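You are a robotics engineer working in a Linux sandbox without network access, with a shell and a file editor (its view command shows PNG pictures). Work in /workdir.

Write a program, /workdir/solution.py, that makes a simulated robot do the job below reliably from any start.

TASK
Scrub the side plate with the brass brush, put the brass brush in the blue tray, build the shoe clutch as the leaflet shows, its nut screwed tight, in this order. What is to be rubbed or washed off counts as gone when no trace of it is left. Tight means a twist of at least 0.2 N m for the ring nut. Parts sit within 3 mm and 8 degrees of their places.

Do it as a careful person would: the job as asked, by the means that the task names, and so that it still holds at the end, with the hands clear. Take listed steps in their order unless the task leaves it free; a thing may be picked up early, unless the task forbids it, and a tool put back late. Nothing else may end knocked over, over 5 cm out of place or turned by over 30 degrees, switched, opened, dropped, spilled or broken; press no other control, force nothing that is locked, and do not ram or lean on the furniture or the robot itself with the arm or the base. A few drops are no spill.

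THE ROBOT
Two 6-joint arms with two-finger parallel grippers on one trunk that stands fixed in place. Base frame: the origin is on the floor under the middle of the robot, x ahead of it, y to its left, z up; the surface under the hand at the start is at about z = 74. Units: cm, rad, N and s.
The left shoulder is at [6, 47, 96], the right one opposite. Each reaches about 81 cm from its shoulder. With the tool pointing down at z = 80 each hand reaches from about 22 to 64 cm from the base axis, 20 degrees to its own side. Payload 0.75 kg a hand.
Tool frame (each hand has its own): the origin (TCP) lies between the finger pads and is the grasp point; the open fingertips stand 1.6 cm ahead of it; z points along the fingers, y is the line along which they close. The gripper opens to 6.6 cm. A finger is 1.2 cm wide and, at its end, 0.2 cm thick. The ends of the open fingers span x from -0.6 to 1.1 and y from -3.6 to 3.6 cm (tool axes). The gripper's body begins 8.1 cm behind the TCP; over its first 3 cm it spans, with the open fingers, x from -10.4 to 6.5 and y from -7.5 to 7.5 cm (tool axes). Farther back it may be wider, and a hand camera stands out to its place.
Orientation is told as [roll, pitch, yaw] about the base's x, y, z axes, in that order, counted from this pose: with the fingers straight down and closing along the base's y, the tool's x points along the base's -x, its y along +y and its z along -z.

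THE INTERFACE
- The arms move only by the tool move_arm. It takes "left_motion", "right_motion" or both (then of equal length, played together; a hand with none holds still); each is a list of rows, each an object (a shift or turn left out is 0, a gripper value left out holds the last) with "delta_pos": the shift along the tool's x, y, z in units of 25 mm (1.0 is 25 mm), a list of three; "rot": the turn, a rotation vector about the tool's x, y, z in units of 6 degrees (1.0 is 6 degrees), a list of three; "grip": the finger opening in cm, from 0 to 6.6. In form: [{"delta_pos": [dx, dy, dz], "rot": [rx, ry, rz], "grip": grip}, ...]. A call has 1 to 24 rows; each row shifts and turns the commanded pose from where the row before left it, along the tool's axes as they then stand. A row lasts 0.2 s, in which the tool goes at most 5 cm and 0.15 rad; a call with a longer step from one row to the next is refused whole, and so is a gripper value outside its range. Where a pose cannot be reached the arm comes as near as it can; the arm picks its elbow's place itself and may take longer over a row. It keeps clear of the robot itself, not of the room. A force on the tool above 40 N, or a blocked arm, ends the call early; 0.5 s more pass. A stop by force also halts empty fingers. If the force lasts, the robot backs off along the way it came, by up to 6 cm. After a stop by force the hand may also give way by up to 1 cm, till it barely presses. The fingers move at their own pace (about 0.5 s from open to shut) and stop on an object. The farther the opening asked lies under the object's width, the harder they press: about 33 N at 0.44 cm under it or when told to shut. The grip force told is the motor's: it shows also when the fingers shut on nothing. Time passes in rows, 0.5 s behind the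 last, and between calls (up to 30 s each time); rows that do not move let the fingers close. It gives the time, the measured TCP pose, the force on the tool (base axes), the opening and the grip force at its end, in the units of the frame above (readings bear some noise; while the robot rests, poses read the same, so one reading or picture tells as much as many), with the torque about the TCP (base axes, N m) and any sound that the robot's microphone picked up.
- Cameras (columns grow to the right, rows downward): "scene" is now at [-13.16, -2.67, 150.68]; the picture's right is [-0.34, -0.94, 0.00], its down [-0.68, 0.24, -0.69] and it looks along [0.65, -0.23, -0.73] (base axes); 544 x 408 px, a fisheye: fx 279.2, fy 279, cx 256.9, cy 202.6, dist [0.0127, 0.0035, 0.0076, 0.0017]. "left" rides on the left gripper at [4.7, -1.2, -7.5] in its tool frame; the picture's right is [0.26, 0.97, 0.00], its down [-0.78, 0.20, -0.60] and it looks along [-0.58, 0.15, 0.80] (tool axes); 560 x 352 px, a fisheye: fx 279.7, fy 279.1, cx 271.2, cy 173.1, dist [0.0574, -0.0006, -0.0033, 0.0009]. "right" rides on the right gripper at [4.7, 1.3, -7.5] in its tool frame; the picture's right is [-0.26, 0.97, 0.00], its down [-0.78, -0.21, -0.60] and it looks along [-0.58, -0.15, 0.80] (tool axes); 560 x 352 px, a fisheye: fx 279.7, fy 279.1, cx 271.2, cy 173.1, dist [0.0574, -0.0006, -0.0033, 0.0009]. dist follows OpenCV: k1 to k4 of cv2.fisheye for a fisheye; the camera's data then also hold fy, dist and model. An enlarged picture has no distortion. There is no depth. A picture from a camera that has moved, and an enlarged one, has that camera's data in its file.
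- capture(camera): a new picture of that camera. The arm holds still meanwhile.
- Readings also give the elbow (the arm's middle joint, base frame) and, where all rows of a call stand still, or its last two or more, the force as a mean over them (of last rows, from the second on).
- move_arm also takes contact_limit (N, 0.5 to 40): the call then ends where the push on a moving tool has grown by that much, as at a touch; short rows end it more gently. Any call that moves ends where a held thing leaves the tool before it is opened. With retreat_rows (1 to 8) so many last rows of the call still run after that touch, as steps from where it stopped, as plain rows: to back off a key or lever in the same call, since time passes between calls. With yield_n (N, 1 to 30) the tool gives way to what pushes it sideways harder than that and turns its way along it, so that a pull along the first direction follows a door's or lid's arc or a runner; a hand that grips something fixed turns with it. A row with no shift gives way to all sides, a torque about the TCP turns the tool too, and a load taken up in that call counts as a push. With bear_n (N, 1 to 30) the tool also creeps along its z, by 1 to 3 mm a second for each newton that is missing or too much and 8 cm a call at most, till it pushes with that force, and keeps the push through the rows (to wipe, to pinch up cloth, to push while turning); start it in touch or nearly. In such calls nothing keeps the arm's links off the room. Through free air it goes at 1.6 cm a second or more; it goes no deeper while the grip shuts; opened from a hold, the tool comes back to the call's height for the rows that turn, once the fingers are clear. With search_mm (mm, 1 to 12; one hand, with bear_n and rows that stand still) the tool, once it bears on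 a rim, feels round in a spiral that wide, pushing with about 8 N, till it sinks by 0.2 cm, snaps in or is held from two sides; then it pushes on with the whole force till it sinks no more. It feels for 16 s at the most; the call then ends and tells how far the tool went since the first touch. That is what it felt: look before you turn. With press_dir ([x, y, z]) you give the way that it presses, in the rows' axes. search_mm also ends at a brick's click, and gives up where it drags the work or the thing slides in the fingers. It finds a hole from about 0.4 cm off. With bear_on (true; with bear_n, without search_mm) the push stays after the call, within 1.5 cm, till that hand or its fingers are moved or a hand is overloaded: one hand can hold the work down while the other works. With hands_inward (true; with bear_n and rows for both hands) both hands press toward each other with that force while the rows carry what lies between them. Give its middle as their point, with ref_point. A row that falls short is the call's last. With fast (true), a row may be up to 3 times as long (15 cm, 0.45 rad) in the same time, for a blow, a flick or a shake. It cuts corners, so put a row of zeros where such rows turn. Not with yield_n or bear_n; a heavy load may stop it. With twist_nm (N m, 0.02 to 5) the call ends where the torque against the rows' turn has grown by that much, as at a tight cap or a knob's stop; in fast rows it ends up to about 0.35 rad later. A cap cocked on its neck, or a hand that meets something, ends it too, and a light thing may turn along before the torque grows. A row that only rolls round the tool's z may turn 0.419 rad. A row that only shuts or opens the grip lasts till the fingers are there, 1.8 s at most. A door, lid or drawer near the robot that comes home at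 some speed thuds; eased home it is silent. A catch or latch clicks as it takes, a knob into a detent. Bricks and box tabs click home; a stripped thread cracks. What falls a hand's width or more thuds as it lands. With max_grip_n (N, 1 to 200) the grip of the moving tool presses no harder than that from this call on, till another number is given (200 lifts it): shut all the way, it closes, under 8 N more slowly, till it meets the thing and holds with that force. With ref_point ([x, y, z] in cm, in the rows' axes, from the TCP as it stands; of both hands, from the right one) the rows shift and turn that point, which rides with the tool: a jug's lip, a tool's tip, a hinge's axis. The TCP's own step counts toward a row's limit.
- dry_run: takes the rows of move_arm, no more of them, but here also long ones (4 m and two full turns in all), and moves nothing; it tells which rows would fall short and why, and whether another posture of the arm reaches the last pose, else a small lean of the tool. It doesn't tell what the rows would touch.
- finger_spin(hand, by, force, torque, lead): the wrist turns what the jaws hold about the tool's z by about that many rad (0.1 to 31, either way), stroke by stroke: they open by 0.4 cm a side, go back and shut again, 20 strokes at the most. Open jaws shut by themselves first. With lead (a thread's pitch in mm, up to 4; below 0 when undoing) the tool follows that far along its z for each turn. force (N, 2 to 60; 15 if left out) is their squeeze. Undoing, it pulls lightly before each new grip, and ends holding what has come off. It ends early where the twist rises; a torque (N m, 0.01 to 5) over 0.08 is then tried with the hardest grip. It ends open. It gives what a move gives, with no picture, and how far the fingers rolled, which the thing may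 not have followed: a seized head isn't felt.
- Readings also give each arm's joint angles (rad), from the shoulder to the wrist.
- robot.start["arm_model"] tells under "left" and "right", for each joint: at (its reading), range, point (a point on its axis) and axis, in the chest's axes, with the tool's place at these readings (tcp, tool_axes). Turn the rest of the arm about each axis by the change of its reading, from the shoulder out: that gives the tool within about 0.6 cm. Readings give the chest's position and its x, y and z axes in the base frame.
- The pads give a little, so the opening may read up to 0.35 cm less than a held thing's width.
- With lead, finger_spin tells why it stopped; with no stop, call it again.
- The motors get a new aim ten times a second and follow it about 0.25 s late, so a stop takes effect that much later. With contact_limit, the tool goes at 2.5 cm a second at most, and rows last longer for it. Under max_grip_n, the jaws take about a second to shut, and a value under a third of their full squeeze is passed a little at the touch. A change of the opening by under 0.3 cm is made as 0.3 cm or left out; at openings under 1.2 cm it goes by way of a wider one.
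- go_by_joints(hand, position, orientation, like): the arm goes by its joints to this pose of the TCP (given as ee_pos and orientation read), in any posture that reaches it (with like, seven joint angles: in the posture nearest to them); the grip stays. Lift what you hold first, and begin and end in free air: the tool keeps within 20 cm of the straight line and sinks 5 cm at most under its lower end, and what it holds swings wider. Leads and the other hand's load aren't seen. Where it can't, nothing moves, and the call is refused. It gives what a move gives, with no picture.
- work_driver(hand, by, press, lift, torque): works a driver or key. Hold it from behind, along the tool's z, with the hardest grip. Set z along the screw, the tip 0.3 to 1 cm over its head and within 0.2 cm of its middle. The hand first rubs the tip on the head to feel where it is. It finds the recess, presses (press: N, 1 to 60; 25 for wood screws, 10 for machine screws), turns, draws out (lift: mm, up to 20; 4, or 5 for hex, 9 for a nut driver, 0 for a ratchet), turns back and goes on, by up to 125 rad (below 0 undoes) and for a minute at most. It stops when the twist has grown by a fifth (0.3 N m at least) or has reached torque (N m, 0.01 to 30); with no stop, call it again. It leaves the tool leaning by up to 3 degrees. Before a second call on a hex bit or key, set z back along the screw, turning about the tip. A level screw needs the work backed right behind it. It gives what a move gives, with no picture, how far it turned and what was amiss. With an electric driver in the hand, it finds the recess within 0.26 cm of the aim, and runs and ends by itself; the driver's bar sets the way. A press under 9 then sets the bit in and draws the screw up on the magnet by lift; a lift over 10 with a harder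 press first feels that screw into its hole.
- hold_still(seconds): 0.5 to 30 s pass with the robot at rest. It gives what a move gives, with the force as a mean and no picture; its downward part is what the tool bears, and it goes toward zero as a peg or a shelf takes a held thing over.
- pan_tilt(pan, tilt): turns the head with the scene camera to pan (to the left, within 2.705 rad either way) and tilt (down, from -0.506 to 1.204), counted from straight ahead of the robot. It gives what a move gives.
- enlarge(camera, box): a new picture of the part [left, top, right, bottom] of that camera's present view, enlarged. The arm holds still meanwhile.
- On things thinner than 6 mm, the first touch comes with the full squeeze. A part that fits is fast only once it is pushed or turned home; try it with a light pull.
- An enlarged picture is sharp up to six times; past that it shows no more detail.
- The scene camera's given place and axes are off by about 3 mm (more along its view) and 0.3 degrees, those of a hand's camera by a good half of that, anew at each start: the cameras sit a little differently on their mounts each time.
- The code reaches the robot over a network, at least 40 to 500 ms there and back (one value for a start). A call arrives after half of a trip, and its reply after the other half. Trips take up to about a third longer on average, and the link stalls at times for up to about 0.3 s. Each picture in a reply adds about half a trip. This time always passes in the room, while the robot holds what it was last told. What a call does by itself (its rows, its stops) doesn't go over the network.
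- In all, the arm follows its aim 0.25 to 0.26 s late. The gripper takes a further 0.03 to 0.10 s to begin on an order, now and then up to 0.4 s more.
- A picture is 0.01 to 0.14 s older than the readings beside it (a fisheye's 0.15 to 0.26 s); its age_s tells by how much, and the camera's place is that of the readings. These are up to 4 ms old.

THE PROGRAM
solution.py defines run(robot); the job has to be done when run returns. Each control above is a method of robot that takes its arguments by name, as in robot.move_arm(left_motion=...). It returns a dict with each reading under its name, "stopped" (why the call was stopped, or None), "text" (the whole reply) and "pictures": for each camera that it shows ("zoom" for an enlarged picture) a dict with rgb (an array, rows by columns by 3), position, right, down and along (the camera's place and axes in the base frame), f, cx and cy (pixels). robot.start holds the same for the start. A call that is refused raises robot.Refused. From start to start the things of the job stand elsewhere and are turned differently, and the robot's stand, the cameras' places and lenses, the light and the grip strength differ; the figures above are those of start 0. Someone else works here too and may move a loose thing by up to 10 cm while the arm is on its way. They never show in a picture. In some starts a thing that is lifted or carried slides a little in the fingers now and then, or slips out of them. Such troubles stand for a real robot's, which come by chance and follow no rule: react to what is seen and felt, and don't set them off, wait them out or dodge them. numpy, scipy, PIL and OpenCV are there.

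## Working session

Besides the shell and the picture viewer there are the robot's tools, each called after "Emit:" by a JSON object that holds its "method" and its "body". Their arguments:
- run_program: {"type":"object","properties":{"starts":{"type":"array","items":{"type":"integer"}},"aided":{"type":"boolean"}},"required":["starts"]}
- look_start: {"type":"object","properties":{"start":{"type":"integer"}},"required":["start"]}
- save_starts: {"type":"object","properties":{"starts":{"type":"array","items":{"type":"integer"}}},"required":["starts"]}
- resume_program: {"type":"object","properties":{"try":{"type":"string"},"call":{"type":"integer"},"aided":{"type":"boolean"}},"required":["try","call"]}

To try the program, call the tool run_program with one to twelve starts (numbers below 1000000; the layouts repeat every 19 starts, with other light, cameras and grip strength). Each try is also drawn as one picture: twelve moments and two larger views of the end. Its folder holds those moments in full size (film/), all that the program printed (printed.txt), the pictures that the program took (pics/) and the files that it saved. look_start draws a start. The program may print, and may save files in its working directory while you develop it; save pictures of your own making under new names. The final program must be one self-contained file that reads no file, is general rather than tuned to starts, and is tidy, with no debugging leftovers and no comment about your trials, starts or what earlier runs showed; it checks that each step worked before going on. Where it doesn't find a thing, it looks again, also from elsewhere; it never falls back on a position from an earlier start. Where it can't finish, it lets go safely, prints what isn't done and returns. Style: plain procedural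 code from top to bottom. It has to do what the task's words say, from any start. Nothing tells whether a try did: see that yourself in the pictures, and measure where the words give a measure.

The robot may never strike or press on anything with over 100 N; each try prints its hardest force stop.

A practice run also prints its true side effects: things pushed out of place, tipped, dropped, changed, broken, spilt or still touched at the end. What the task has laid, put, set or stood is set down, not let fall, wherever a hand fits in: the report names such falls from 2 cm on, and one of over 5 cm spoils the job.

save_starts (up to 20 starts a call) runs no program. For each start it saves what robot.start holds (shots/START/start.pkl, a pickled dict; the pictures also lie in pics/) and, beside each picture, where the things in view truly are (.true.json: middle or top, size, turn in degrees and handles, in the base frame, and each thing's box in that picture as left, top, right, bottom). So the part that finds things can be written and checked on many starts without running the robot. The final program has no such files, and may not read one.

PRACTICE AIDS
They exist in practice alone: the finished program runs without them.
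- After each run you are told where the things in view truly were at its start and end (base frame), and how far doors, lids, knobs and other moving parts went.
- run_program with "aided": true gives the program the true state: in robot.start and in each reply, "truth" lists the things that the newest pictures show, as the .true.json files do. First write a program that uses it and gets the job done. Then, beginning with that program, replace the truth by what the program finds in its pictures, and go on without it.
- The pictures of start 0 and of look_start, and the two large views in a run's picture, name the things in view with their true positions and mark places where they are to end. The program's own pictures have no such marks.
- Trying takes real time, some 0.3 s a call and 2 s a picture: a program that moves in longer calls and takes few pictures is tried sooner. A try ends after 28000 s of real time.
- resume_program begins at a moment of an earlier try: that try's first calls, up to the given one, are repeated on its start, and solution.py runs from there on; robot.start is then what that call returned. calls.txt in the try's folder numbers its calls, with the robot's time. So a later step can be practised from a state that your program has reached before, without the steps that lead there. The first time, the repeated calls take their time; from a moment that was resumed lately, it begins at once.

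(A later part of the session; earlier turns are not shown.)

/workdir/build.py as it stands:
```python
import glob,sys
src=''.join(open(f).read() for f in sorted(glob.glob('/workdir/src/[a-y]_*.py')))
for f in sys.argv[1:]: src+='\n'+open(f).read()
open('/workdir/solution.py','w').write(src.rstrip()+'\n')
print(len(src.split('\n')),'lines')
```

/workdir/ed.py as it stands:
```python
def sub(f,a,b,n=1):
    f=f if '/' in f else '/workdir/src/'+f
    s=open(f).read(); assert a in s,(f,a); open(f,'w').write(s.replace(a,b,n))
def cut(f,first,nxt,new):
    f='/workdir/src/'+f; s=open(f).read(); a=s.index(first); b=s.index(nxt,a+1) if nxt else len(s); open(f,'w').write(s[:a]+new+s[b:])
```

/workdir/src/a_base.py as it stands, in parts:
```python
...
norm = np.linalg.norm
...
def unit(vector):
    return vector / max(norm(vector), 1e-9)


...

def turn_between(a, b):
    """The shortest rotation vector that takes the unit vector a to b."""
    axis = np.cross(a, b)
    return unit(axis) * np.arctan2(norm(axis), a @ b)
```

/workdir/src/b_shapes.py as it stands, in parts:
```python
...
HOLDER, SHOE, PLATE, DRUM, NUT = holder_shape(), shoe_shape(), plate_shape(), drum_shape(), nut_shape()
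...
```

```bash
cd /workdir; grep -a "REC\|TRUTH\|  ! " runs/021_start144/log.txt | cut -c1-260
```

```text
[5 953] TRUTH [{'name': 'ring nut', 'centre': [53.5, -2.0, 84.0], 'size': [2.8, 2.8, 1.2], 'yaw': 87.0, 'tilt': 0, 'foot_top_z': [83.4, 84.6]}]
[6 953] REC start handyaw 1.9 nut [87.0] tz -0.11 axis -0.19 F [-14.3  -8.9   1.7] w 4.61 
[17 970] REC undone handyaw -25.7 nut [88.0] tz -0.19 axis -0.31 F [-14.  -11.6   2.5] w 2.7 
[28 981] REC step -21 handyaw -20.9 nut [88.0] tz 0.21 axis 0.25 F [15.8 10.8  0.3] w 2.69 
[30 982] REC step -24 handyaw -23.7 nut [88.0] tz 0.25 axis 0.28 F [14.8  9.8  0.3] w 2.7 
[32 984] REC step -27 handyaw -26.6 nut [88.0] tz 0.31 axis 0.33 F [16.8 11.4 -0.2] w 2.7 
[34 986] REC step -30 handyaw -29.7 nut [87.0] tz 0.26 axis 0.27 F [15.6 11.3  0.2] w 2.7 
[36 988] REC step -33 handyaw -33.0 nut [87.0] tz 0.16 axis 0.16 F [17.1 12.5  0.1] w 2.7 
[38 990] REC step -36 handyaw -35.7 nut [87.0] tz 0.14 axis 0.13 F [14.6 11.3  0.4] w 2.7 
[40 991] REC step -39 handyaw -39.0 nut [87.0] tz 0.13 axis 0.11 F [14.  12.9  0.7] w 2.7 
[42 993] REC step -42 handyaw -41.8 nut [87.0] tz 0.14 axis 0.11 F [15.  12.7 -0.7] w 2.69 
[44 995] REC step -45 handyaw -44.7 nut [87.0] tz 0.17 axis 0.13 F [11.7 10.  -0.5] w 2.69 
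[46 997] REC step -48 handyaw -48.0 nut [87.0] tz 0.1 axis 0.09 F [3.4 1.5 5.6] w 2.69 
[48 998] REC step -51 handyaw -50.8 nut [87.0] tz 0.08 axis 0.13 F [-10.   -9.7   5.8] w 2.69 
[50 1000] REC step -54 handyaw -53.6 nut [87.0] tz 0.22 axis 0.27 F [-7.4 -8.2  5.7] w 2.7 
[52 1002] REC step -57 handyaw -56.6 nut [87.0] tz 0.26 axis 0.32 F [-8.1 -9.4  3.7] w 2.7 
[54 1003] REC step -60 handyaw -59.8 nut [87.0] tz 0.24 axis 0.31 F [ -8.5 -11.    4.3] w 2.7 
[56 1005] REC step -63 handyaw -62.7 nut [87.0] tz 0.17 axis 0.25 F [ -9.3 -11.1   3.9] w 2.7 
[58 1007] REC step -66 handyaw -65.6 nut [87.0] tz 0.22 axis 0.31 F [ -7.6 -11.7   4.6] w 2.7 
[60 1008] REC step -69 handyaw -68.9 nut [87.0] tz 0.2 axis 0.29 F [ -7.9 -11.    4.8] w 2.7 
[62 1010] REC step -72 handyaw -71.7 nut [87.0] tz 0.26 axis 0.36 F [ -8.1 -12.1   4.6] w 2.69 
[64 1012] REC step -75 handyaw -74.6 nut [87.0] tz 0.2 axis 0.29 F [-8.3 -9.5  4.8] w 2.69 
[66 1014] REC step -78 handyaw -77.5 nut [87.0] tz 0.29 axis 0.40 F [ -8.5 -12.3   4. ] w 2.69 
[77 1025] REC undone handyaw -25.8 nut [87.0] tz -0.14 axis -0.22 F [-11.5  -9.2   1.9] w 2.7 
[88 1038] REC run-in handyaw -20.7 nut [87.0] tz 0.15 axis 0.18 F [15.1 10.4  0.2] w 2.69 
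[91 1047] REC limit 0.08 handyaw -77.7 nut [87.0] tz 0.27 axis 0.36 F [ -9.7 -12.3   5.3] w 2.69 
[102 1059] REC undone handyaw -25.5 nut [87.0] tz -0.21 axis -0.30 F [-12.   -9.4   1.6] w 2.69 
[113 1072] REC run-in handyaw -21.0 nut [87.0] tz 0.22 axis 0.23 F [18.5 12.6  0.3] w 2.69 
[116 1082] REC limit 0.14 handyaw -77.8 nut [86.0] tz 0.27 axis 0.36 F [ -8.4 -11.5   4.1] w 2.67 
[127 1094] REC undone handyaw -25.8 nut [87.0] tz -0.18 axis -0.26 F [-12.6 -10.    2.3] w 2.69 
[138 1106] REC run-in handyaw -20.8 nut [87.0] tz 0.22 axis 0.24 F [16.2 11.5  0. ] w 2.67 
[141 1116] REC limit 0.2 handyaw -77.6 nut [86.0] tz 0.32 axis 0.38 F [ -6.9 -10.6   2.6] w 2.67 
[152 1128] REC undone handyaw -26.6 nut [86.0] tz -0.21 axis -0.25 F [-7.5 -5.1 -0.4] w 2.66 
[163 1139] REC run-in handyaw -21.1 nut [86.0] tz 0.26 axis 0.28 F [18.3 13.9 -6.3] w 2.67 
[166 1149] REC limit 0.26 handyaw -78.2 nut [86.0] tz 0.22 axis 0.31 F [-10.5 -12.9   5.1] w 2.67 
[177 1161] REC undone handyaw -25.7 nut [86.0] tz -0.19 axis -0.28 F [-12.5  -9.4   1. ] w 2.69 
[189 1178] REC pace 2.5 handyaw -75.3 nut [85.0] tz 0.16 axis 0.14 F [ 0.3 -5.1  0.7] w 2.46 
[201 1195] REC pace 2.5 again handyaw -74.5 nut [84.0] tz 0.38 axis 0.37 F [ 0.2 -4.5  0.3] w 2.59 
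[211 1208]   ! move_arm stopped in row 7 (right hand): the held thing left the tool; the commanded pose is now the measured one 
[212 1208] REC undone handyaw -29.3 nut [84.0] tz 0.04 axis 0.04 F [ 7.2  5.9 -0.5] w 0.0 stopped in row 7 (right hand): the held thing left the tool; the comma
[222 1221]   ! move_arm stopped in row 8 (right hand): the held thing left the tool; the commanded pose is now the measured one 
[223 1221] REC pace 8 handyaw -63.0 nut [84.0] tz -0.09 axis -0.08 F [2.3 3.8 0.5] w 0.0 stopped in row 8 (right hand): the held thing left the tool; the comma
[233 1234]   ! move_arm stopped in row 7 (right hand): the held thing left the tool; the commanded pose is now the measured one 
[234 1234] REC pace 8 again handyaw -55.9 nut [84.0] tz -0.17 axis -0.16 F [1.2 2.1 0.5] w 0.0 stopped in row 7 (right hand): the held thing left the tool; the comma
[244 1246]   ! move_arm stopped in row 3 (right hand): the held thing left the tool; the commanded pose is now the measured one 
[245 1246] REC fast handyaw -42.7 nut [84.0] tz 0.0 axis -0.16 F [ 9.1 12.9 -1.6] w 0.0 
```

```bash
cd /workdir && grep -a -l "twist_nm" runs/*/solution.py | cut -d/ -f2 | tr '\n' ' '; echo; for f in runs/009*/log.txt runs/01[0-3]*/log.txt; do if grep -a -q "screw_nut\|turn_nut" $f; then echo "== $f"; grep -a "  ! " $f | grep -a -i "twist\|torque" | cut -c1-250 | head -6;  grep -a "NUT z" $f | tail -4 | cut -c1-170; fi; done | head -150
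```

```text
009_start0 009_start10 009_start18 009_start3 009_start5 009_start6 009_start7 009_start8 010_start1 010_start11 010_start13 010_start14 010_start16 010_start17 010_start2 010_start3 010_start4 010_start6 010_start7 010_start8 011_start19 011_start20 011_start22 011_start23 011_start24 011_start25 011_start26 011_start30 011_start33 011_start34 011_start36 011_start37 012_start30 013_start34 021_start144 
== runs/009_start8/log.txt
== runs/010_start7/log.txt
[632 1062]     NUT z8.16 [('ring nut', [53.5, -6.9, 84.0], -167.0, 0), ('drive plate ', [53.5, -6.9, 80.1], -91.0, 0)]
[634 1068]     NUT z8.16 [('ring nut', [53.5, -6.9, 84.0], -167.0, 0), ('drive plate ', [53.5, -6.9, 80.1], -91.0, 0)]
[636 1069]     NUT z8.16 [('ring nut', [53.5, -6.9, 84.0], -167.0, 0), ('drive plate ', [53.5, -6.9, 80.1], -91.0, 0)]
[638 1071]     NUT z8.16 [('ring nut', [53.5, -6.9, 84.0], -167.0, 0), ('drive plate ', [53.5, -6.9, 80.1], -91.0, 0)]
```

```bash
cd /workdir && for f in runs/009*/log.txt runs/01[0-3]*/log.txt; do n=$(grep -a -c "NUT z" $f); t=$(grep -a "  ! " $f | grep -a -i -c "twist\|torque"); echo "$f NUT $n twiststops $t"; done | grep -v "NUT 0 twiststops 0"; grep -a -h "  ! " runs/009*/log.txt runs/01[0-3]*/log.txt | grep -a -i "twist\|torque" | cut -c1-300 | head -40
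```

```text
runs/010_start7/log.txt NUT 68 twiststops 0
runs/011_start23/log.txt NUT 68 twiststops 0
runs/011_start24/log.txt NUT 66 twiststops 0
runs/011_start25/log.txt NUT 90 twiststops 0
runs/011_start26/log.txt NUT 69 twiststops 2
runs/011_start30/log.txt NUT 101 twiststops 0
runs/011_start33/log.txt NUT 50 twiststops 0
runs/012_start30/log.txt NUT 38 twiststops 0
[306 472]   ! move_arm stopped in row 4 (right hand): the torque grew by the amount asked; the commanded pose is now the measured one 
[341 514]   ! move_arm stopped in row 2 (right hand): the torque grew by the amount asked; the commanded pose is now the measured one 
```

```bash
cd /workdir && grep -a -n "NUT z\|move " runs/017_start81/log.txt | sed -e 's/dq [-0-9* ]*F/F/' | tail -75 | cut -c1-200
```

```text
1299:[751 1240]     NUT z8.20 [('ring nut', [46.5, -4.6, 84.0], -101.0, 0), ('drive plate ', [46.5, -4.6, 80.1], -95.0, 0)]
1300:[752 1242]   move r 1 to [47.22 -3.2  85.35] by [-0.03  0.06  0.19] err [ 0.12 -0.08  0.02] F [16. 11. -6.] w4.55 e1.07 s4 tz0.20 g0.0 
1303:[753 1242]     NUT z8.20 [('ring nut', [46.5, -4.6, 84.0], -101.0, 0), ('drive plate ', [46.5, -4.6, 80.1], -95.0, 0)]
1305:[755 1248]   move r 14 to [46.68 -2.76 85.25] by [ 0.73 -0.44  0.31] err [ 0.96 -0.17  1.13] F [-0. -1. -0.] w0.00 e1.26 s3 tz-0.01 g19.3 STOP
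1306:[757 1252]   move r 12 to [47.22 -3.2  85.35] by [-1.49  0.56 -1.67] err [-0.08  0.09 -0.08] F [-13.  -9.   2.] w4.57 e1.07 s4 tz-0.22 g0.3 
1309:[758 1252]     NUT z8.20 [('ring nut', [46.3, -4.9, 84.0], -102.0, 0), ('drive plate ', [46.3, -4.9, 80.1], -95.0, 0)]
1313:[759 1254]   move r 1 to [47.22 -3.2  85.35] by [-0.12 -0.45  0.11] err [ 0.09 -0.12  0.11] F [15. 11. -5.] w4.57 e1.10 s4 tz0.20 g0.1 
1316:[760 1254]     NUT z8.20 [('ring nut', [46.3, -4.9, 84.0], -102.0, 0), ('drive plate ', [46.3, -4.9, 80.1], -95.0, 0)]
1317:[761 1256]   move r 1 to [47.22 -3.2  85.35] by [-0.12  0.12 -0.14] err [ 0.09 -0.21 -0.14] F [-0. -2.  4.] w4.57 e1.10 s4 tz0.14 g0.1 
1320:[762 1256]     NUT z8.20 [('ring nut', [46.3, -4.9, 84.0], -102.0, 0), ('drive plate ', [46.3, -4.9, 80.1], -95.0, 0)]
1321:[763 1257]   move r 1 to [47.22 -3.2  85.35] by [-0.09  0.23  0.17] err [ 0.11 -0.25 -0.06] F [10.  7. -7.] w4.57 e1.11 s4 tz0.12 g0.4 
1324:[764 1257]     NUT z8.20 [('ring nut', [46.3, -4.9, 84.0], -102.0, 0), ('drive plate ', [46.3, -4.9, 80.1], -95.0, 0)]
1326:[766 1263]   move r 14 to [46.68 -2.76 85.25] by [ 0.76 -0.6   0.29] err [ 0.99 -0.05  1.06] F [ 1. -1.  1.] w0.00 e1.29 s3 tz0.02 g19.8 STOP
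1327:[768 1267]   move r 12 to [47.22 -3.2  85.35] by [-1.56  0.48 -1.59] err [ 0.06 -0.05  0.12] F [-11.  -8.   2.] w4.57 e1.10 s4 tz-0.23 g0.1 
1330:[769 1267]     NUT z8.20 [('ring nut', [46.1, -5.2, 84.0], -103.0, 0), ('drive plate ', [46.1, -5.2, 80.1], -96.0, 0)]
1334:[770 1269]   move r 1 to [47.22 -3.2  85.35] by [-0.21 -0.23 -0.13] err [0.13 0.05 0.14] F [15. 10. -5.] w4.57 e1.12 s5 tz0.18 g0.1 
1337:[771 1269]     NUT z8.20 [('ring nut', [46.1, -5.2, 84.0], -103.0, 0), ('drive plate ', [46.1, -5.2, 80.1], -96.0, 0)]
1338:[772 1270]   move r 1 to [47.22 -3.2  85.35] by [-0.16 -0.04 -0.15] err [ 0.05 -0.04  0.05] F [12.  9. -5.] w4.57 e1.12 s4 tz-0.06 g0.1 
1341:[773 1270]     NUT z8.20 [('ring nut', [46.1, -5.2, 84.0], -103.0, 0), ('drive plate ', [46.1, -5.2, 80.1], -96.0, 0)]
1343:[775 1276]   move r 14 to [46.68 -2.76 85.25] by [ 0.69 -0.47  0.32] err [1.1  0.27 0.83] F [ 7. 10. -0.] w0.00 e1.33 s3 tz-0.10 g19.4 STOP
1344:[777 1281]   move r 12 to [47.22 -3.2  85.35] by [-1.49  0.09 -1.27] err [-0.15 -0.02  0.13] F [-11.  -8.   1.] w4.55 e1.13 s4 tz-0.19 g0.1 
1347:[778 1281]     NUT z8.20 [('ring nut', [45.9, -5.5, 84.0], -104.0, 0), ('drive plate ', [45.9, -5.5, 80.1], -97.0, 0)]
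1351:[779 1282]   move r 1 to [47.22 -3.2  85.35] by [-0.07 -0.24 -0.09] err [-0.09 -0.07  0.02] F [15.  9. -5.] w4.55 e1.16 s4 tz0.23 g0.0 
1354:[780 1282]     NUT z8.20 [('ring nut', [45.9, -5.5, 84.0], -104.0, 0), ('drive plate ', [45.9, -5.5, 80.1], -97.0, 0)]
1356:[782 1288]   move r 14 to [46.68 -2.76 85.25] by [ 0.7  -0.44  0.33] err [0.92 0.14 1.23] F [-1.  0.  2.] w0.00 e1.32 s3 tz-0.22 g19.2 STOP
1357:[784 1293]   move r 12 to [47.22 -3.2  85.35] by [-1.45  0.21 -1.77] err [ 0.    0.04 -0.31] F [-12.  -8.   2.] w4.63 e1.15 s4 tz-0.16 g0.0 
1360:[785 1293]     NUT z8.20 [('ring nut', [45.7, -5.7, 84.0], -105.0, 0), ('drive plate ', [45.7, -5.7, 80.1], -98.0, 0)]
1364:[786 1295]   move r 1 to [47.22 -3.2  85.35] by [-0.1  -0.35  0.32] err [ 0.16 -0.06  0.15] F [15. 10. -5.] w4.63 e1.17 s5 tz0.19 g0.1 
1367:[787 1295]     NUT z8.20 [('ring nut', [45.7, -5.7, 84.0], -105.0, 0), ('drive plate ', [45.7, -5.7, 80.1], -98.0, 0)]
1368:[788 1296]   move r 1 to [47.22 -3.2  85.35] by [-0.19  0.05 -0.16] err [ 0.22 -0.1   0.16] F [16. 10. -5.] w4.63 e1.18 s4 tz0.23 g0.0 
1371:[789 1296]     NUT z8.20 [('ring nut', [45.7, -5.7, 84.0], -105.0, 0), ('drive plate ', [45.7, -5.7, 80.1], -98.0, 0)]
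1372:[790 1297]   move r 1 to [47.22 -3.2  85.35] by [-0.22  0.11 -0.15] err [ 0.16 -0.11  0.15] F [11.  8. -4.] w4.63 e1.18 s4 tz0.25 g0.1 
1375:[791 1297]     NUT z8.20 [('ring nut', [45.7, -5.7, 84.0], -105.0, 0), ('drive plate ', [45.7, -5.7, 80.1], -98.0, 0)]
1377:[793 1303]   move r 14 to [46.68 -2.76 85.25] by [ 0.69 -0.26  0.4 ] err [0.87 0.51 1.16] F [ 4.  6. -0.] w0.00 e1.32 s4 tz-0.24 g19.5 STOP
1378:[795 1308]   move r 13 to [47.22 -3.2  85.35] by [-1.39 -0.12 -1.61] err [ 0.17 -0.17  0.11] F [-10.  -7.   3.] w4.55 e1.18 s4 tz-0.21 g0.1 
1381:[796 1308]     NUT z8.20 [('ring nut', [45.6, -6.1, 84.0], -106.0, 0), ('drive plate ', [45.6, -6.1, 80.1], -99.0, 0)]
1385:[797 1310]   move r 1 to [47.22 -3.2  85.35] by [-0.29 -0.19 -0.12] err [ 0.03 -0.12  0.1 ] F [14. 10. -6.] w4.57 e1.22 s4 tz0.20 g0.0 
1388:[798 1310]     NUT z8.20 [('ring nut', [45.6, -6.1, 84.0], -106.0, 0), ('drive plate ', [45.6, -6.1, 80.1], -99.0, 0)]
1390:[800 1316]   move r 14 to [46.68 -2.76 85.25] by [ 0.77 -0.46  0.29] err [0.85 0.36 1.16] F [-0.  0.  0.] w0.00 e1.32 s4 tz-0.18 g18.4 STOP
1391:[802 1320]   move r 13 to [47.22 -3.2  85.35] by [-1.3  -0.13 -1.74] err [-0.06 -0.   -0.1 ] F [-11.  -6.   2.] w4.57 e1.22 s4 tz-0.21 g0.1 
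1394:[803 1320]     NUT z8.20 [('ring nut', [45.4, -6.4, 84.0], -108.0, 0), ('drive plate ', [45.4, -6.4, 80.1], -100.0, 0)]
1398:[804 1322]   move r 1 to [47.22 -3.2  85.35] by [-0.1  -0.31  0.1 ] err [0.08 0.07 0.13] F [14.  9. -5.] w4.57 e1.23 s5 tz0.23 g0.1 
1401:[805 1322]     NUT z8.20 [('ring nut', [45.4, -6.4, 84.0], -108.0, 0), ('drive plate ', [45.4, -6.4, 80.1], -100.0, 0)]
1403:[807 1328]   move r 14 to [46.68 -2.76 85.25] by [ 0.69 -0.45  0.36] err [0.97 0.27 1.2 ] F [3. 5. 0.] w0.00 e1.33 s4 tz-0.31 g17.4 STOP
1404:[809 1333]   move r 13 to [47.22 -3.2  85.35] by [-1.51  0.08 -1.77] err [0.03 0.02 0.03] F [-10.  -8.   2.] w4.63 e1.23 s4 tz-0.21 g0.0 
1407:[810 1333]     NUT z8.20 [('ring nut', [45.3, -6.6, 84.0], -109.0, 0), ('drive plate ', [45.3, -6.6, 80.1], -101.0, 0)]
1411:[811 1334]   move r 1 to [47.22 -3.2  85.35] by [-0.14 -0.3  -0.  ] err [ 0.08 -0.04  0.11] F [14.  8. -5.] w4.63 e1.25 s4 tz0.25 g0.1 
1414:[812 1334]     NUT z8.20 [('ring nut', [45.3, -6.6, 84.0], -109.0, 0), ('drive plate ', [45.3, -6.6, 80.1], -101.0, 0)]
1416:[814 1340]   move r 14 to [46.68 -2.76 85.25] by [ 0.71 -0.55  0.27] err [ 1.12 -0.22  1.06] F [ 2.  3. -0.] w0.00 e1.33 s4 tz-0.27 g20.1 STOP
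1417:[816 1345]   move r 13 to [47.22 -3.2  85.35] by [-1.69  0.65 -1.63] err [0.   0.07 0.12] F [-11.  -6.   2.] w4.61 e1.25 s4 tz-0.19 g0.0 
1420:[817 1345]     NUT z8.20 [('ring nut', [45.1, -6.9, 84.0], -110.0, 0), ('drive plate ', [45.1, -6.9, 80.1], -102.0, 0)]
1424:[818 1347]   move r 1 to [47.22 -3.2  85.35] by [-0.12 -0.33 -0.12] err [0.07 0.02 0.17] F [13.  8. -5.] w4.61 e1.28 s4 tz0.13 g0.1 
1427:[819 1347]     NUT z8.20 [('ring nut', [45.1, -6.9, 84.0], -110.0, 0), ('drive plate ', [45.1, -6.9, 80.1], -102.0, 0)]
1429:[821 1352]   move r 14 to [46.68 -2.76 85.25] by [ 0.71 -0.42  0.36] err [ 1.07 -0.2   1.04] F [-0. -0. -0.] w0.00 e1.34 s4 tz-0.05 g18.2 STOP
1430:[823 1357]   move r 13 to [47.22 -3.2  85.35] by [-1.62  0.57 -1.6 ] err [-0.08 -0.01 -0.13] F [-10.  -6.   2.] w4.55 e1.29 s4 tz-0.20 g0.1 
1433:[824 1357]     NUT z8.20 [('ring nut', [44.9, -7.3, 84.0], -112.0, 0), ('drive plate ', [44.9, -7.3, 80.1], -103.0, 0)]
1437:[825 1359]   move r 1 to [47.22 -3.2  85.35] by [-0.12 -0.38  0.11] err [0.14 0.03 0.19] F [12.  9. -6.] w4.55 e1.30 s5 tz0.14 g0.1 
1440:[826 1359]     NUT z8.20 [('ring nut', [44.9, -7.3, 84.0], -112.0, 0), ('drive plate ', [44.9, -7.3, 80.1], -103.0, 0)]
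1441:[827 1360]   move r 1 to [47.22 -3.2  85.35] by [-0.14 -0.07 -0.19] err [ 0.14 -0.    0.21] F [11.  8. -6.] w4.55 e1.30 s5 tz0.16 g0.0 
1444:[828 1360]     NUT z8.20 [('ring nut', [44.9, -7.3, 84.0], -112.0, 0), ('drive plate ', [44.9, -7.3, 80.1], -103.0, 0)]
1445:[829 1362]   move r 1 to [47.22 -3.2  85.35] by [-0.17  0.01 -0.2 ] err [ 0.25 -0.02  0.21] F [12.  9. -5.] w4.55 e1.31 s5 tz0.30 g0.0 
1448:[830 1362]     NUT z8.20 [('ring nut', [44.9, -7.3, 84.0], -112.0, 0), ('drive plate ', [44.9, -7.3, 80.1], -103.0, 0)]
1450:[832 1368]   move r 13 to [46.68 -2.76 85.25] by [ 0.7  -0.49  0.34] err [1.   0.39 1.19] F [ 3.  6. -1.] w0.00 e1.36 s4 tz-0.25 g17.3 STOP
1451:[834 1372]   move r 12 to [47.22 -3.2  85.35] by [-1.4  -0.04 -1.68] err [ 0.11 -0.08  0.14] F [-10.  -6.   2.] w4.55 e1.32 s4 tz-0.21 g0.0 
1454:[835 1372]     NUT z8.20 [('ring nut', [44.7, -7.6, 84.0], -113.0, 0), ('drive plate ', [44.7, -7.6, 80.1], -104.0, 0)]
1458:[836 1374]   move r 1 to [47.22 -3.2  85.35] by [-0.23 -0.2  -0.14] err [ 0.05 -0.07  0.14] F [12.  9. -5.] w4.57 e1.34 s4 tz0.25 g0.1 
1461:[837 1374]     NUT z8.20 [('ring nut', [44.7, -7.6, 84.0], -113.0, 0), ('drive plate ', [44.7, -7.6, 80.1], -104.0, 0)]
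1463:[839 1380]   move r 13 to [46.68 -2.76 85.25] by [ 0.66 -0.36  0.34] err [ 1.17 -0.07  1.09] F [3. 7. 1.] w0.00 e1.35 s4 tz-0.25 g12.8 STOP
1464:[841 1384]   move r 13 to [47.22 -3.2  85.35] by [-1.61  0.42 -1.51] err [-0.06 -0.11 -0.12] F [-10.  -7.   3.] w4.55 e1.34 s4 tz-0.21 g0.2 
1467:[842 1384]     NUT z8.20 [('ring nut', [44.5, -8.0, 84.0], -114.0, 0), ('drive plate ', [44.5, -8.0, 80.1], -105.0, 0)]
1471:[843 1386]   move r 1 to [47.22 -3.2  85.35] by [-0.12 -0.31  0.13] err [0.09 0.02 0.12] F [12.  8. -6.] w4.55 e1.37 s4 tz0.17 g0.1 
1474:[844 1386]     NUT z8.20 [('ring nut', [44.5, -8.0, 84.0], -114.0, 0), ('drive plate ', [44.5, -8.0, 80.1], -105.0, 0)]
1476:[846 1392]   move r 13 to [46.68 -2.76 85.25] by [ 0.74 -0.68  0.27] err [0.95 0.14 1.11] F [2. 4. 1.] w0.00 e1.42 s4 tz-0.21 g17.0 STOP
1478:[849 1396]   move r 3 to [45.32 -2.96 89.47] by [-2.27 -0.41  3.13] err [-0.15  0.2   0.27] F [ 8. 11. -5.] w5.02 e1.49 s2 tz0.26 g0.1 
1481:[850 1400]   move r 14 to [ 28. -44.  98.] by [-17.18 -41.24   8.26] err [ 0.36 -0.04  0.07] F [ 8. -1.  1.] w5.02 e2.12 s-30 tz-0.02 g0.0 
```

```bash
cd /workdir && python3 - <<'EOF'
import re,glob,collections
c=collections.Counter(); tr=collections.Counter()
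for f in sorted(glob.glob('runs/01[7-9]_*/log.txt')+glob.glob('runs/020_*/log.txt')):
    L=open(f).read().split('\n'); cur=None
    for l in L:
        if re.search(r"\] fit_shoe shoe",l): cur=[]
        if cur is not None:
            if re.search(r"\] sink \w+$",l.strip()): cur.append('S')
            m=re.search(r"misfit z3.90 \[(.*?)\] \[(.*?)\]",l)
            if m and cur and (cur[-1]!=(m[1],m[2])): cur.append((m[1],m[2]))
            if 'check_seat' in l or 'fit_shoe FAILED' in l:
                n=cur.count('S'); c[n,'FAILED' in l]+=1
                if n>1: print(f[5:-8],l[:70],[x if x=='S' else ' '.join(x[1].split()) for x in cur])
                cur=None
        m=re.search(r"FAILED STEP \w+ \w+\(.(.*).\)",l)
        if m: tr[re.sub(r"[\d.]+","#",m[1])[:70]]+=1
print(c)
for k,v in tr.most_common(): print(v,k)
EOF
```

```text
017_start77 [160 312] check_seat right shoe 2 ['S', 'S', '-0.05 -0.07 0.13']
017_start77 [190 352] check_seat right shoe 1 ['S', 'S', '-0.04 -0. -0.01']
017_start77 [236 422] check_seat left shoe 3 ['S', 'S', '0.02 0.01 0.01']
017_start78 [168 304] check_seat right shoe 2 ['S', 'S', '0.01 0.01 0.07']
017_start78 [271 439] check_seat left shoe 1 ['S', 'S', '-0. 0.04 -0.11']
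017_start78 [325 516] check_seat left shoe 3 ['S', 'S', '0.05 -0.04 -0.09']
017_start79 [165 274] check_seat left shoe 2 ['S', 'S', '-0.06 0.05 -0.01']
017_start79 [367 516] check_seat left shoe 3 ['S', 'S', 'S', 'S', '-0.03 0.02 -0.05']
017_start79 [438 605] fit_shoe FAILED the shoe 1 does not go on ['S', 'S', 'S', 'S']
017_start79 [513 702] fit_shoe FAILED the shoe 1 does not go on ['S', 'S', 'S', 'S']
017_start79 [574 786] fit_shoe FAILED the shoe 1 does not go on ['S', 'S', 'S', 'S']
017_start79 [643 878] fit_shoe FAILED the shoe 1 does not go on ['S', 'S', 'S', 'S']
017_start79 [704 962] fit_shoe FAILED the shoe 1 does not go on its second pin ['S', 'S', '0.13 -0.23 1.11', '0.04 -0.13 1.38', 'S', '0.09 -0.1 1.5', '0.02 -0.16 1.58', 'S', '0.04 -0.17 1.55', '0.03 -0.15 1.55']
017_start81 [203 344] check_seat right shoe 1 ['S', 'S', '-0. -0.03 -0.04']
017_start81 [264 421] check_seat right shoe 3 ['S', 'S', '-0. 0. 0.01']
017_start81 [311 486] check_seat left shoe 2 ['S', 'S', '-0.04 0.02 -0.07']
017_start82 [179 298] check_seat right shoe 1 ['S', 'S', '-0.02 -0.06 0.15']
017_start82 [229 359] check_seat right shoe 2 ['S', 'S', '-0.06 0.02 -0.1']
017_start82 [284 426] check_seat left shoe 3 ['S', 'S', '-0.09 -0. 0.14']
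017_start83 [171 275] check_seat right shoe 1 ['S', 'S', '-0.04 -0.05 0.04']
017_start83 [257 371] check_seat right shoe 3 ['S', 'S', 'S', 'S', 'S', '0.07 0.01 1.15', '0.01 0.04 1.14', 'S', '0.06 0.03 1.07', '0.05 0.01 1.07']
017_start83 [296 417] check_seat right shoe 3 ['S', 'S', '0.01 0.02 0.13']
017_start83 [362 494] check_seat left shoe 2 ['S', 'S', 'S', '-0.03 0. 0.19']
017_start85 [263 428] check_seat right shoe 3 ['S', 'S', '-0.01 -0.04 0.17']
017_start85 [315 484] check_seat right shoe 1 ['S', 'S', 'S', '-0.02 -0.01 1.15', '-0.03 0.01 1.15', 'S', '-0.01 0.01 1.12', '-0.05 0.01 1.12']
017_start85 [397 578] check_seat right shoe 2 ['S', 'S', 'S', 'S', 'S', '0.07 0.05 1.24', '0.02 0.08 1.25', 'S', '0.04 0.07 1.24', '0.07 0.05 1.22']
017_start87 [162 268] check_seat right shoe 1 ['S', 'S', '-0.03 -0.04 0.01']
017_start87 [195 303] check_seat right shoe 2 ['S', 'S', '-0.01 -0. -0.08']
017_start87 [253 370] check_seat left shoe 3 ['S', 'S', '0.08 -0.03 0.03']
017_start90 [187 285] check_seat right shoe 2 ['S', 'S', '-0.01 -0.03 0.02']
017_start90 [219 320] check_seat right shoe 1 ['S', 'S', '0.03 0.03 0.09']
017_start90 [265 384] check_seat left shoe 3 ['S', 'S', '-0.02 0.02 0.15']
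017_start92 [199 334] fit_shoe FAILED the shoe 2 does not go on ['S', 'S', 'S', 'S']
017_start92 [242 393] check_seat left shoe 2 ['S', 'S', '0.05 0.02 -0.01']
017_start92 [293 466] check_seat left shoe 1 ['S', 'S', '-0.03 0.05 0.04']
017_start92 [326 507] check_seat right shoe 3 ['S', 'S', '-0.12 -0.04 -0.17']
017_start93 [174 273] check_seat right shoe 2 ['S', 'S', '0.02 -0.03 0.34', '-0.04 -0.04 -0.29']
017_start93 [233 347] check_seat right shoe 1 ['S', 'S', '0.01 -0.03 -0.12']
017_start93 [286 414] check_seat left shoe 3 ['S', 'S', '0.12 0. 0.15']
017_start94 [165 261] check_seat right shoe 1 ['S', 'S', '-0.06 -0.09 0.14']
017_start94 [221 322] fit_shoe FAILED the shoe 3 lies so in the hand that its plac ['S', 'S']
017_start94 [259 366] check_seat left shoe 3 ['S', 'S', '-0.02 -0.03 0.2']
017_start94 [311 434] check_seat left shoe 2 ['S', 'S', '0.04 -0.02 0.3', '-0.04 0.04 -0.32']
019_start115 [162 307] fit_shoe FAILED the shoe 2 does not go on its second pin ['S', '-0.01 -0.62 2.15', '-0.09 -0.09 1.2', 'S', '-0.06 0.03 1.05', '-0.12 0.04 0.73', 'S', '-0.07 0.07 0.69', '0.09 0.45 0.49']
020_start134 [210 352] fit_shoe FAILED the shoe 1 does not go on its second pin ['S', '0.03 -0.05 0.92', '-0.01 -0.11 0.89', 'S', '0.01 -0.15 0.85', '0.01 -0.16 0.98', 'S', '0.04 -0.17 1.01', '0.03 -0.13 1.16']
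Counter({(1, False): 106, (0, True): 82, (2, False): 31, (4, True): 6, (4, False): 2, (6, False): 2, (3, True): 2, (3, False): 1, (2, True): 1})
33 the plate lies # cm beside and # cm above its seat
25 the right arm did not get through: out of reach
23 the nut is nowhere to be seen
22 no hand can take the nut where it is to go
18 the shoe # is not where it was seen
18 no hand can take the shoe # where it is to go
13 the brush is not where it was seen
9 the shoe # has slipped out of the right hand
7 the fingers do not get around the shoe #
7 the shoe # does not go on
6 the fingers do not get around the plate
6 the nut is not where it was seen
3 the shoe # does not go on its second pin
2 no hand can take the brush where it is to go
2 the drum has slipped out of the right hand
2 the plate has slipped out of the left hand
2 the fingers shut to # cm on the shoe #
2 the shoe # has slipped out of the left hand
1 the plate does not lie as it did
1 the fingers shut to # cm on the plate
1 the fingers miss the nut
1 the shoe # lies # cm beside and # cm above its seat
1 the plate is not where it was seen
1 the shoe # is not clear to see in the right hand
1 the plate lies so in the hand that its place is out of reach
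1 the drum is not where it was seen
1 the shoe # lies so in the hand that its place is out of reach
1 the brush lies so in the hand that its place is out of reach
1 the brush has slipped out of the left hand
1 the plate lies # cm beside and -# cm above its seat
1 the drum stands too far out for the right arm to raise it
1 the plate has slipped out of the right hand
1 the right arm did not get through: stopped in row # (right hand): the 
1 the nut has slipped out of the right hand
1 the nut lies # cm beside and -# cm above its seat
1 the nut does not go on
1 the nut has slipped out of the left hand
1 the plate does not go on
1 the drum has slipped out of the left hand
1 the shoe # has slid so that a finger would meet the shaft
1 the shoe # lies otherwise than it seemed from the head
```

```bash
cd /workdir && python3 build.py && cp solution.py sol_clean_022.py && python3 - <<'EOF'
import ast,re,collections
s=open('solution.py').read(); t=ast.parse(s)
defs=[n.name for n in t.body if isinstance(n,(ast.FunctionDef,ast.ClassDef))]
for n in t.body:
    if isinstance(n,ast.Assign):
        for x in n.targets: defs+=[y.id for y in ast.walk(x) if isinstance(y,ast.Name)]
use=collections.Counter(n.id for n in ast.walk(t) if isinstance(n,ast.Name) and isinstance(n.ctx,ast.Load))
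print('unused',[d for d in defs if not use[d]], 'twice',[d for d,c in collections.Counter(defs).items() if c>1])
for f in ast.walk(t):
    if isinstance(f,ast.FunctionDef):
        st={n.id for n in ast.walk(f) if isinstance(n,ast.Name) and isinstance(n.ctx,ast.Store)}|{a.arg for a in f.args.args}
        ld={n.id for n in ast.walk(f) if isinstance(n,ast.Name) and isinstance(n.ctx,ast.Load)}
        if st-ld-{'_'}: print(f.name,st-ld-{'_'})
print([l for l in s.split('\n') if re.search(r"open\(|truth|pickle|\.save|imwrite|sleep|debug|TODO|trial|start \d",l)])
print([l.strip() for l in s.split('\n') if 'print(' in l]); print(max(map(len,s.split('\n'))))
EOF
timeout 200 python3 fake.py 3 2>&1 | tail -5; cmp solution.py sol_clean_022.py && echo same; diff <(head -n -1 solution.py) <(head -n $(( $(wc -l < solution.py) - 1 )) runs/020_start133/solution.py) && echo "same code as batch 020"
```

```text
2356 lines
unused ['turn_between'] twice []
[]
['print("Trouble:", trouble)', 'print(f"Not sure: {doubt}.")', 'print("Not done: " + ", ".join(title for title, _ in steps_left()) + "." if steps_left() else "The job is done.")']
145
Not sure: the nut is down on the drum, but the twist was not felt to grow enough.
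The job is done.
sim 881 calls 526 pics 194 cpu 31 real min 44
same
same code as batch 020
```

```bash
cd /workdir && python3 - <<'EOF'
from ed import *
sub('a_base.py','''def turn_between(a, b):
    """The shortest rotation vector that takes the unit vector a to b."""
    axis = np.cross(a, b)
    return unit(axis) * np.arctan2(norm(axis), a @ b)


''','')
EOF
python3 build.py && cp solution.py sol_clean_022.py && sed -n 92,106p solution.py && python3 -c "import solution; print(solution.run)"
```

```text
2350 lines

def unit(vector):
    return vector / max(norm(vector), 1e-9)


def polar(radius, degrees, z=0.0):
    return np.array([radius * np.cos(rad(degrees)), radius * np.sin(rad(degrees)), z])


# ---------------------------------------------------------------- the shapes of the things
# An edge is a table of points with their tangents. A solid is an upright ring sector
# (x, y, inner radius, outer radius, first angle, last angle, bottom, top) or a box (low, high).

def arc(centre, radius, first=0, last=360, step=0.2):
    count = max(10, int(radius * rad(last - first) / step))
<function run at 0x7f24fe96f880>
```

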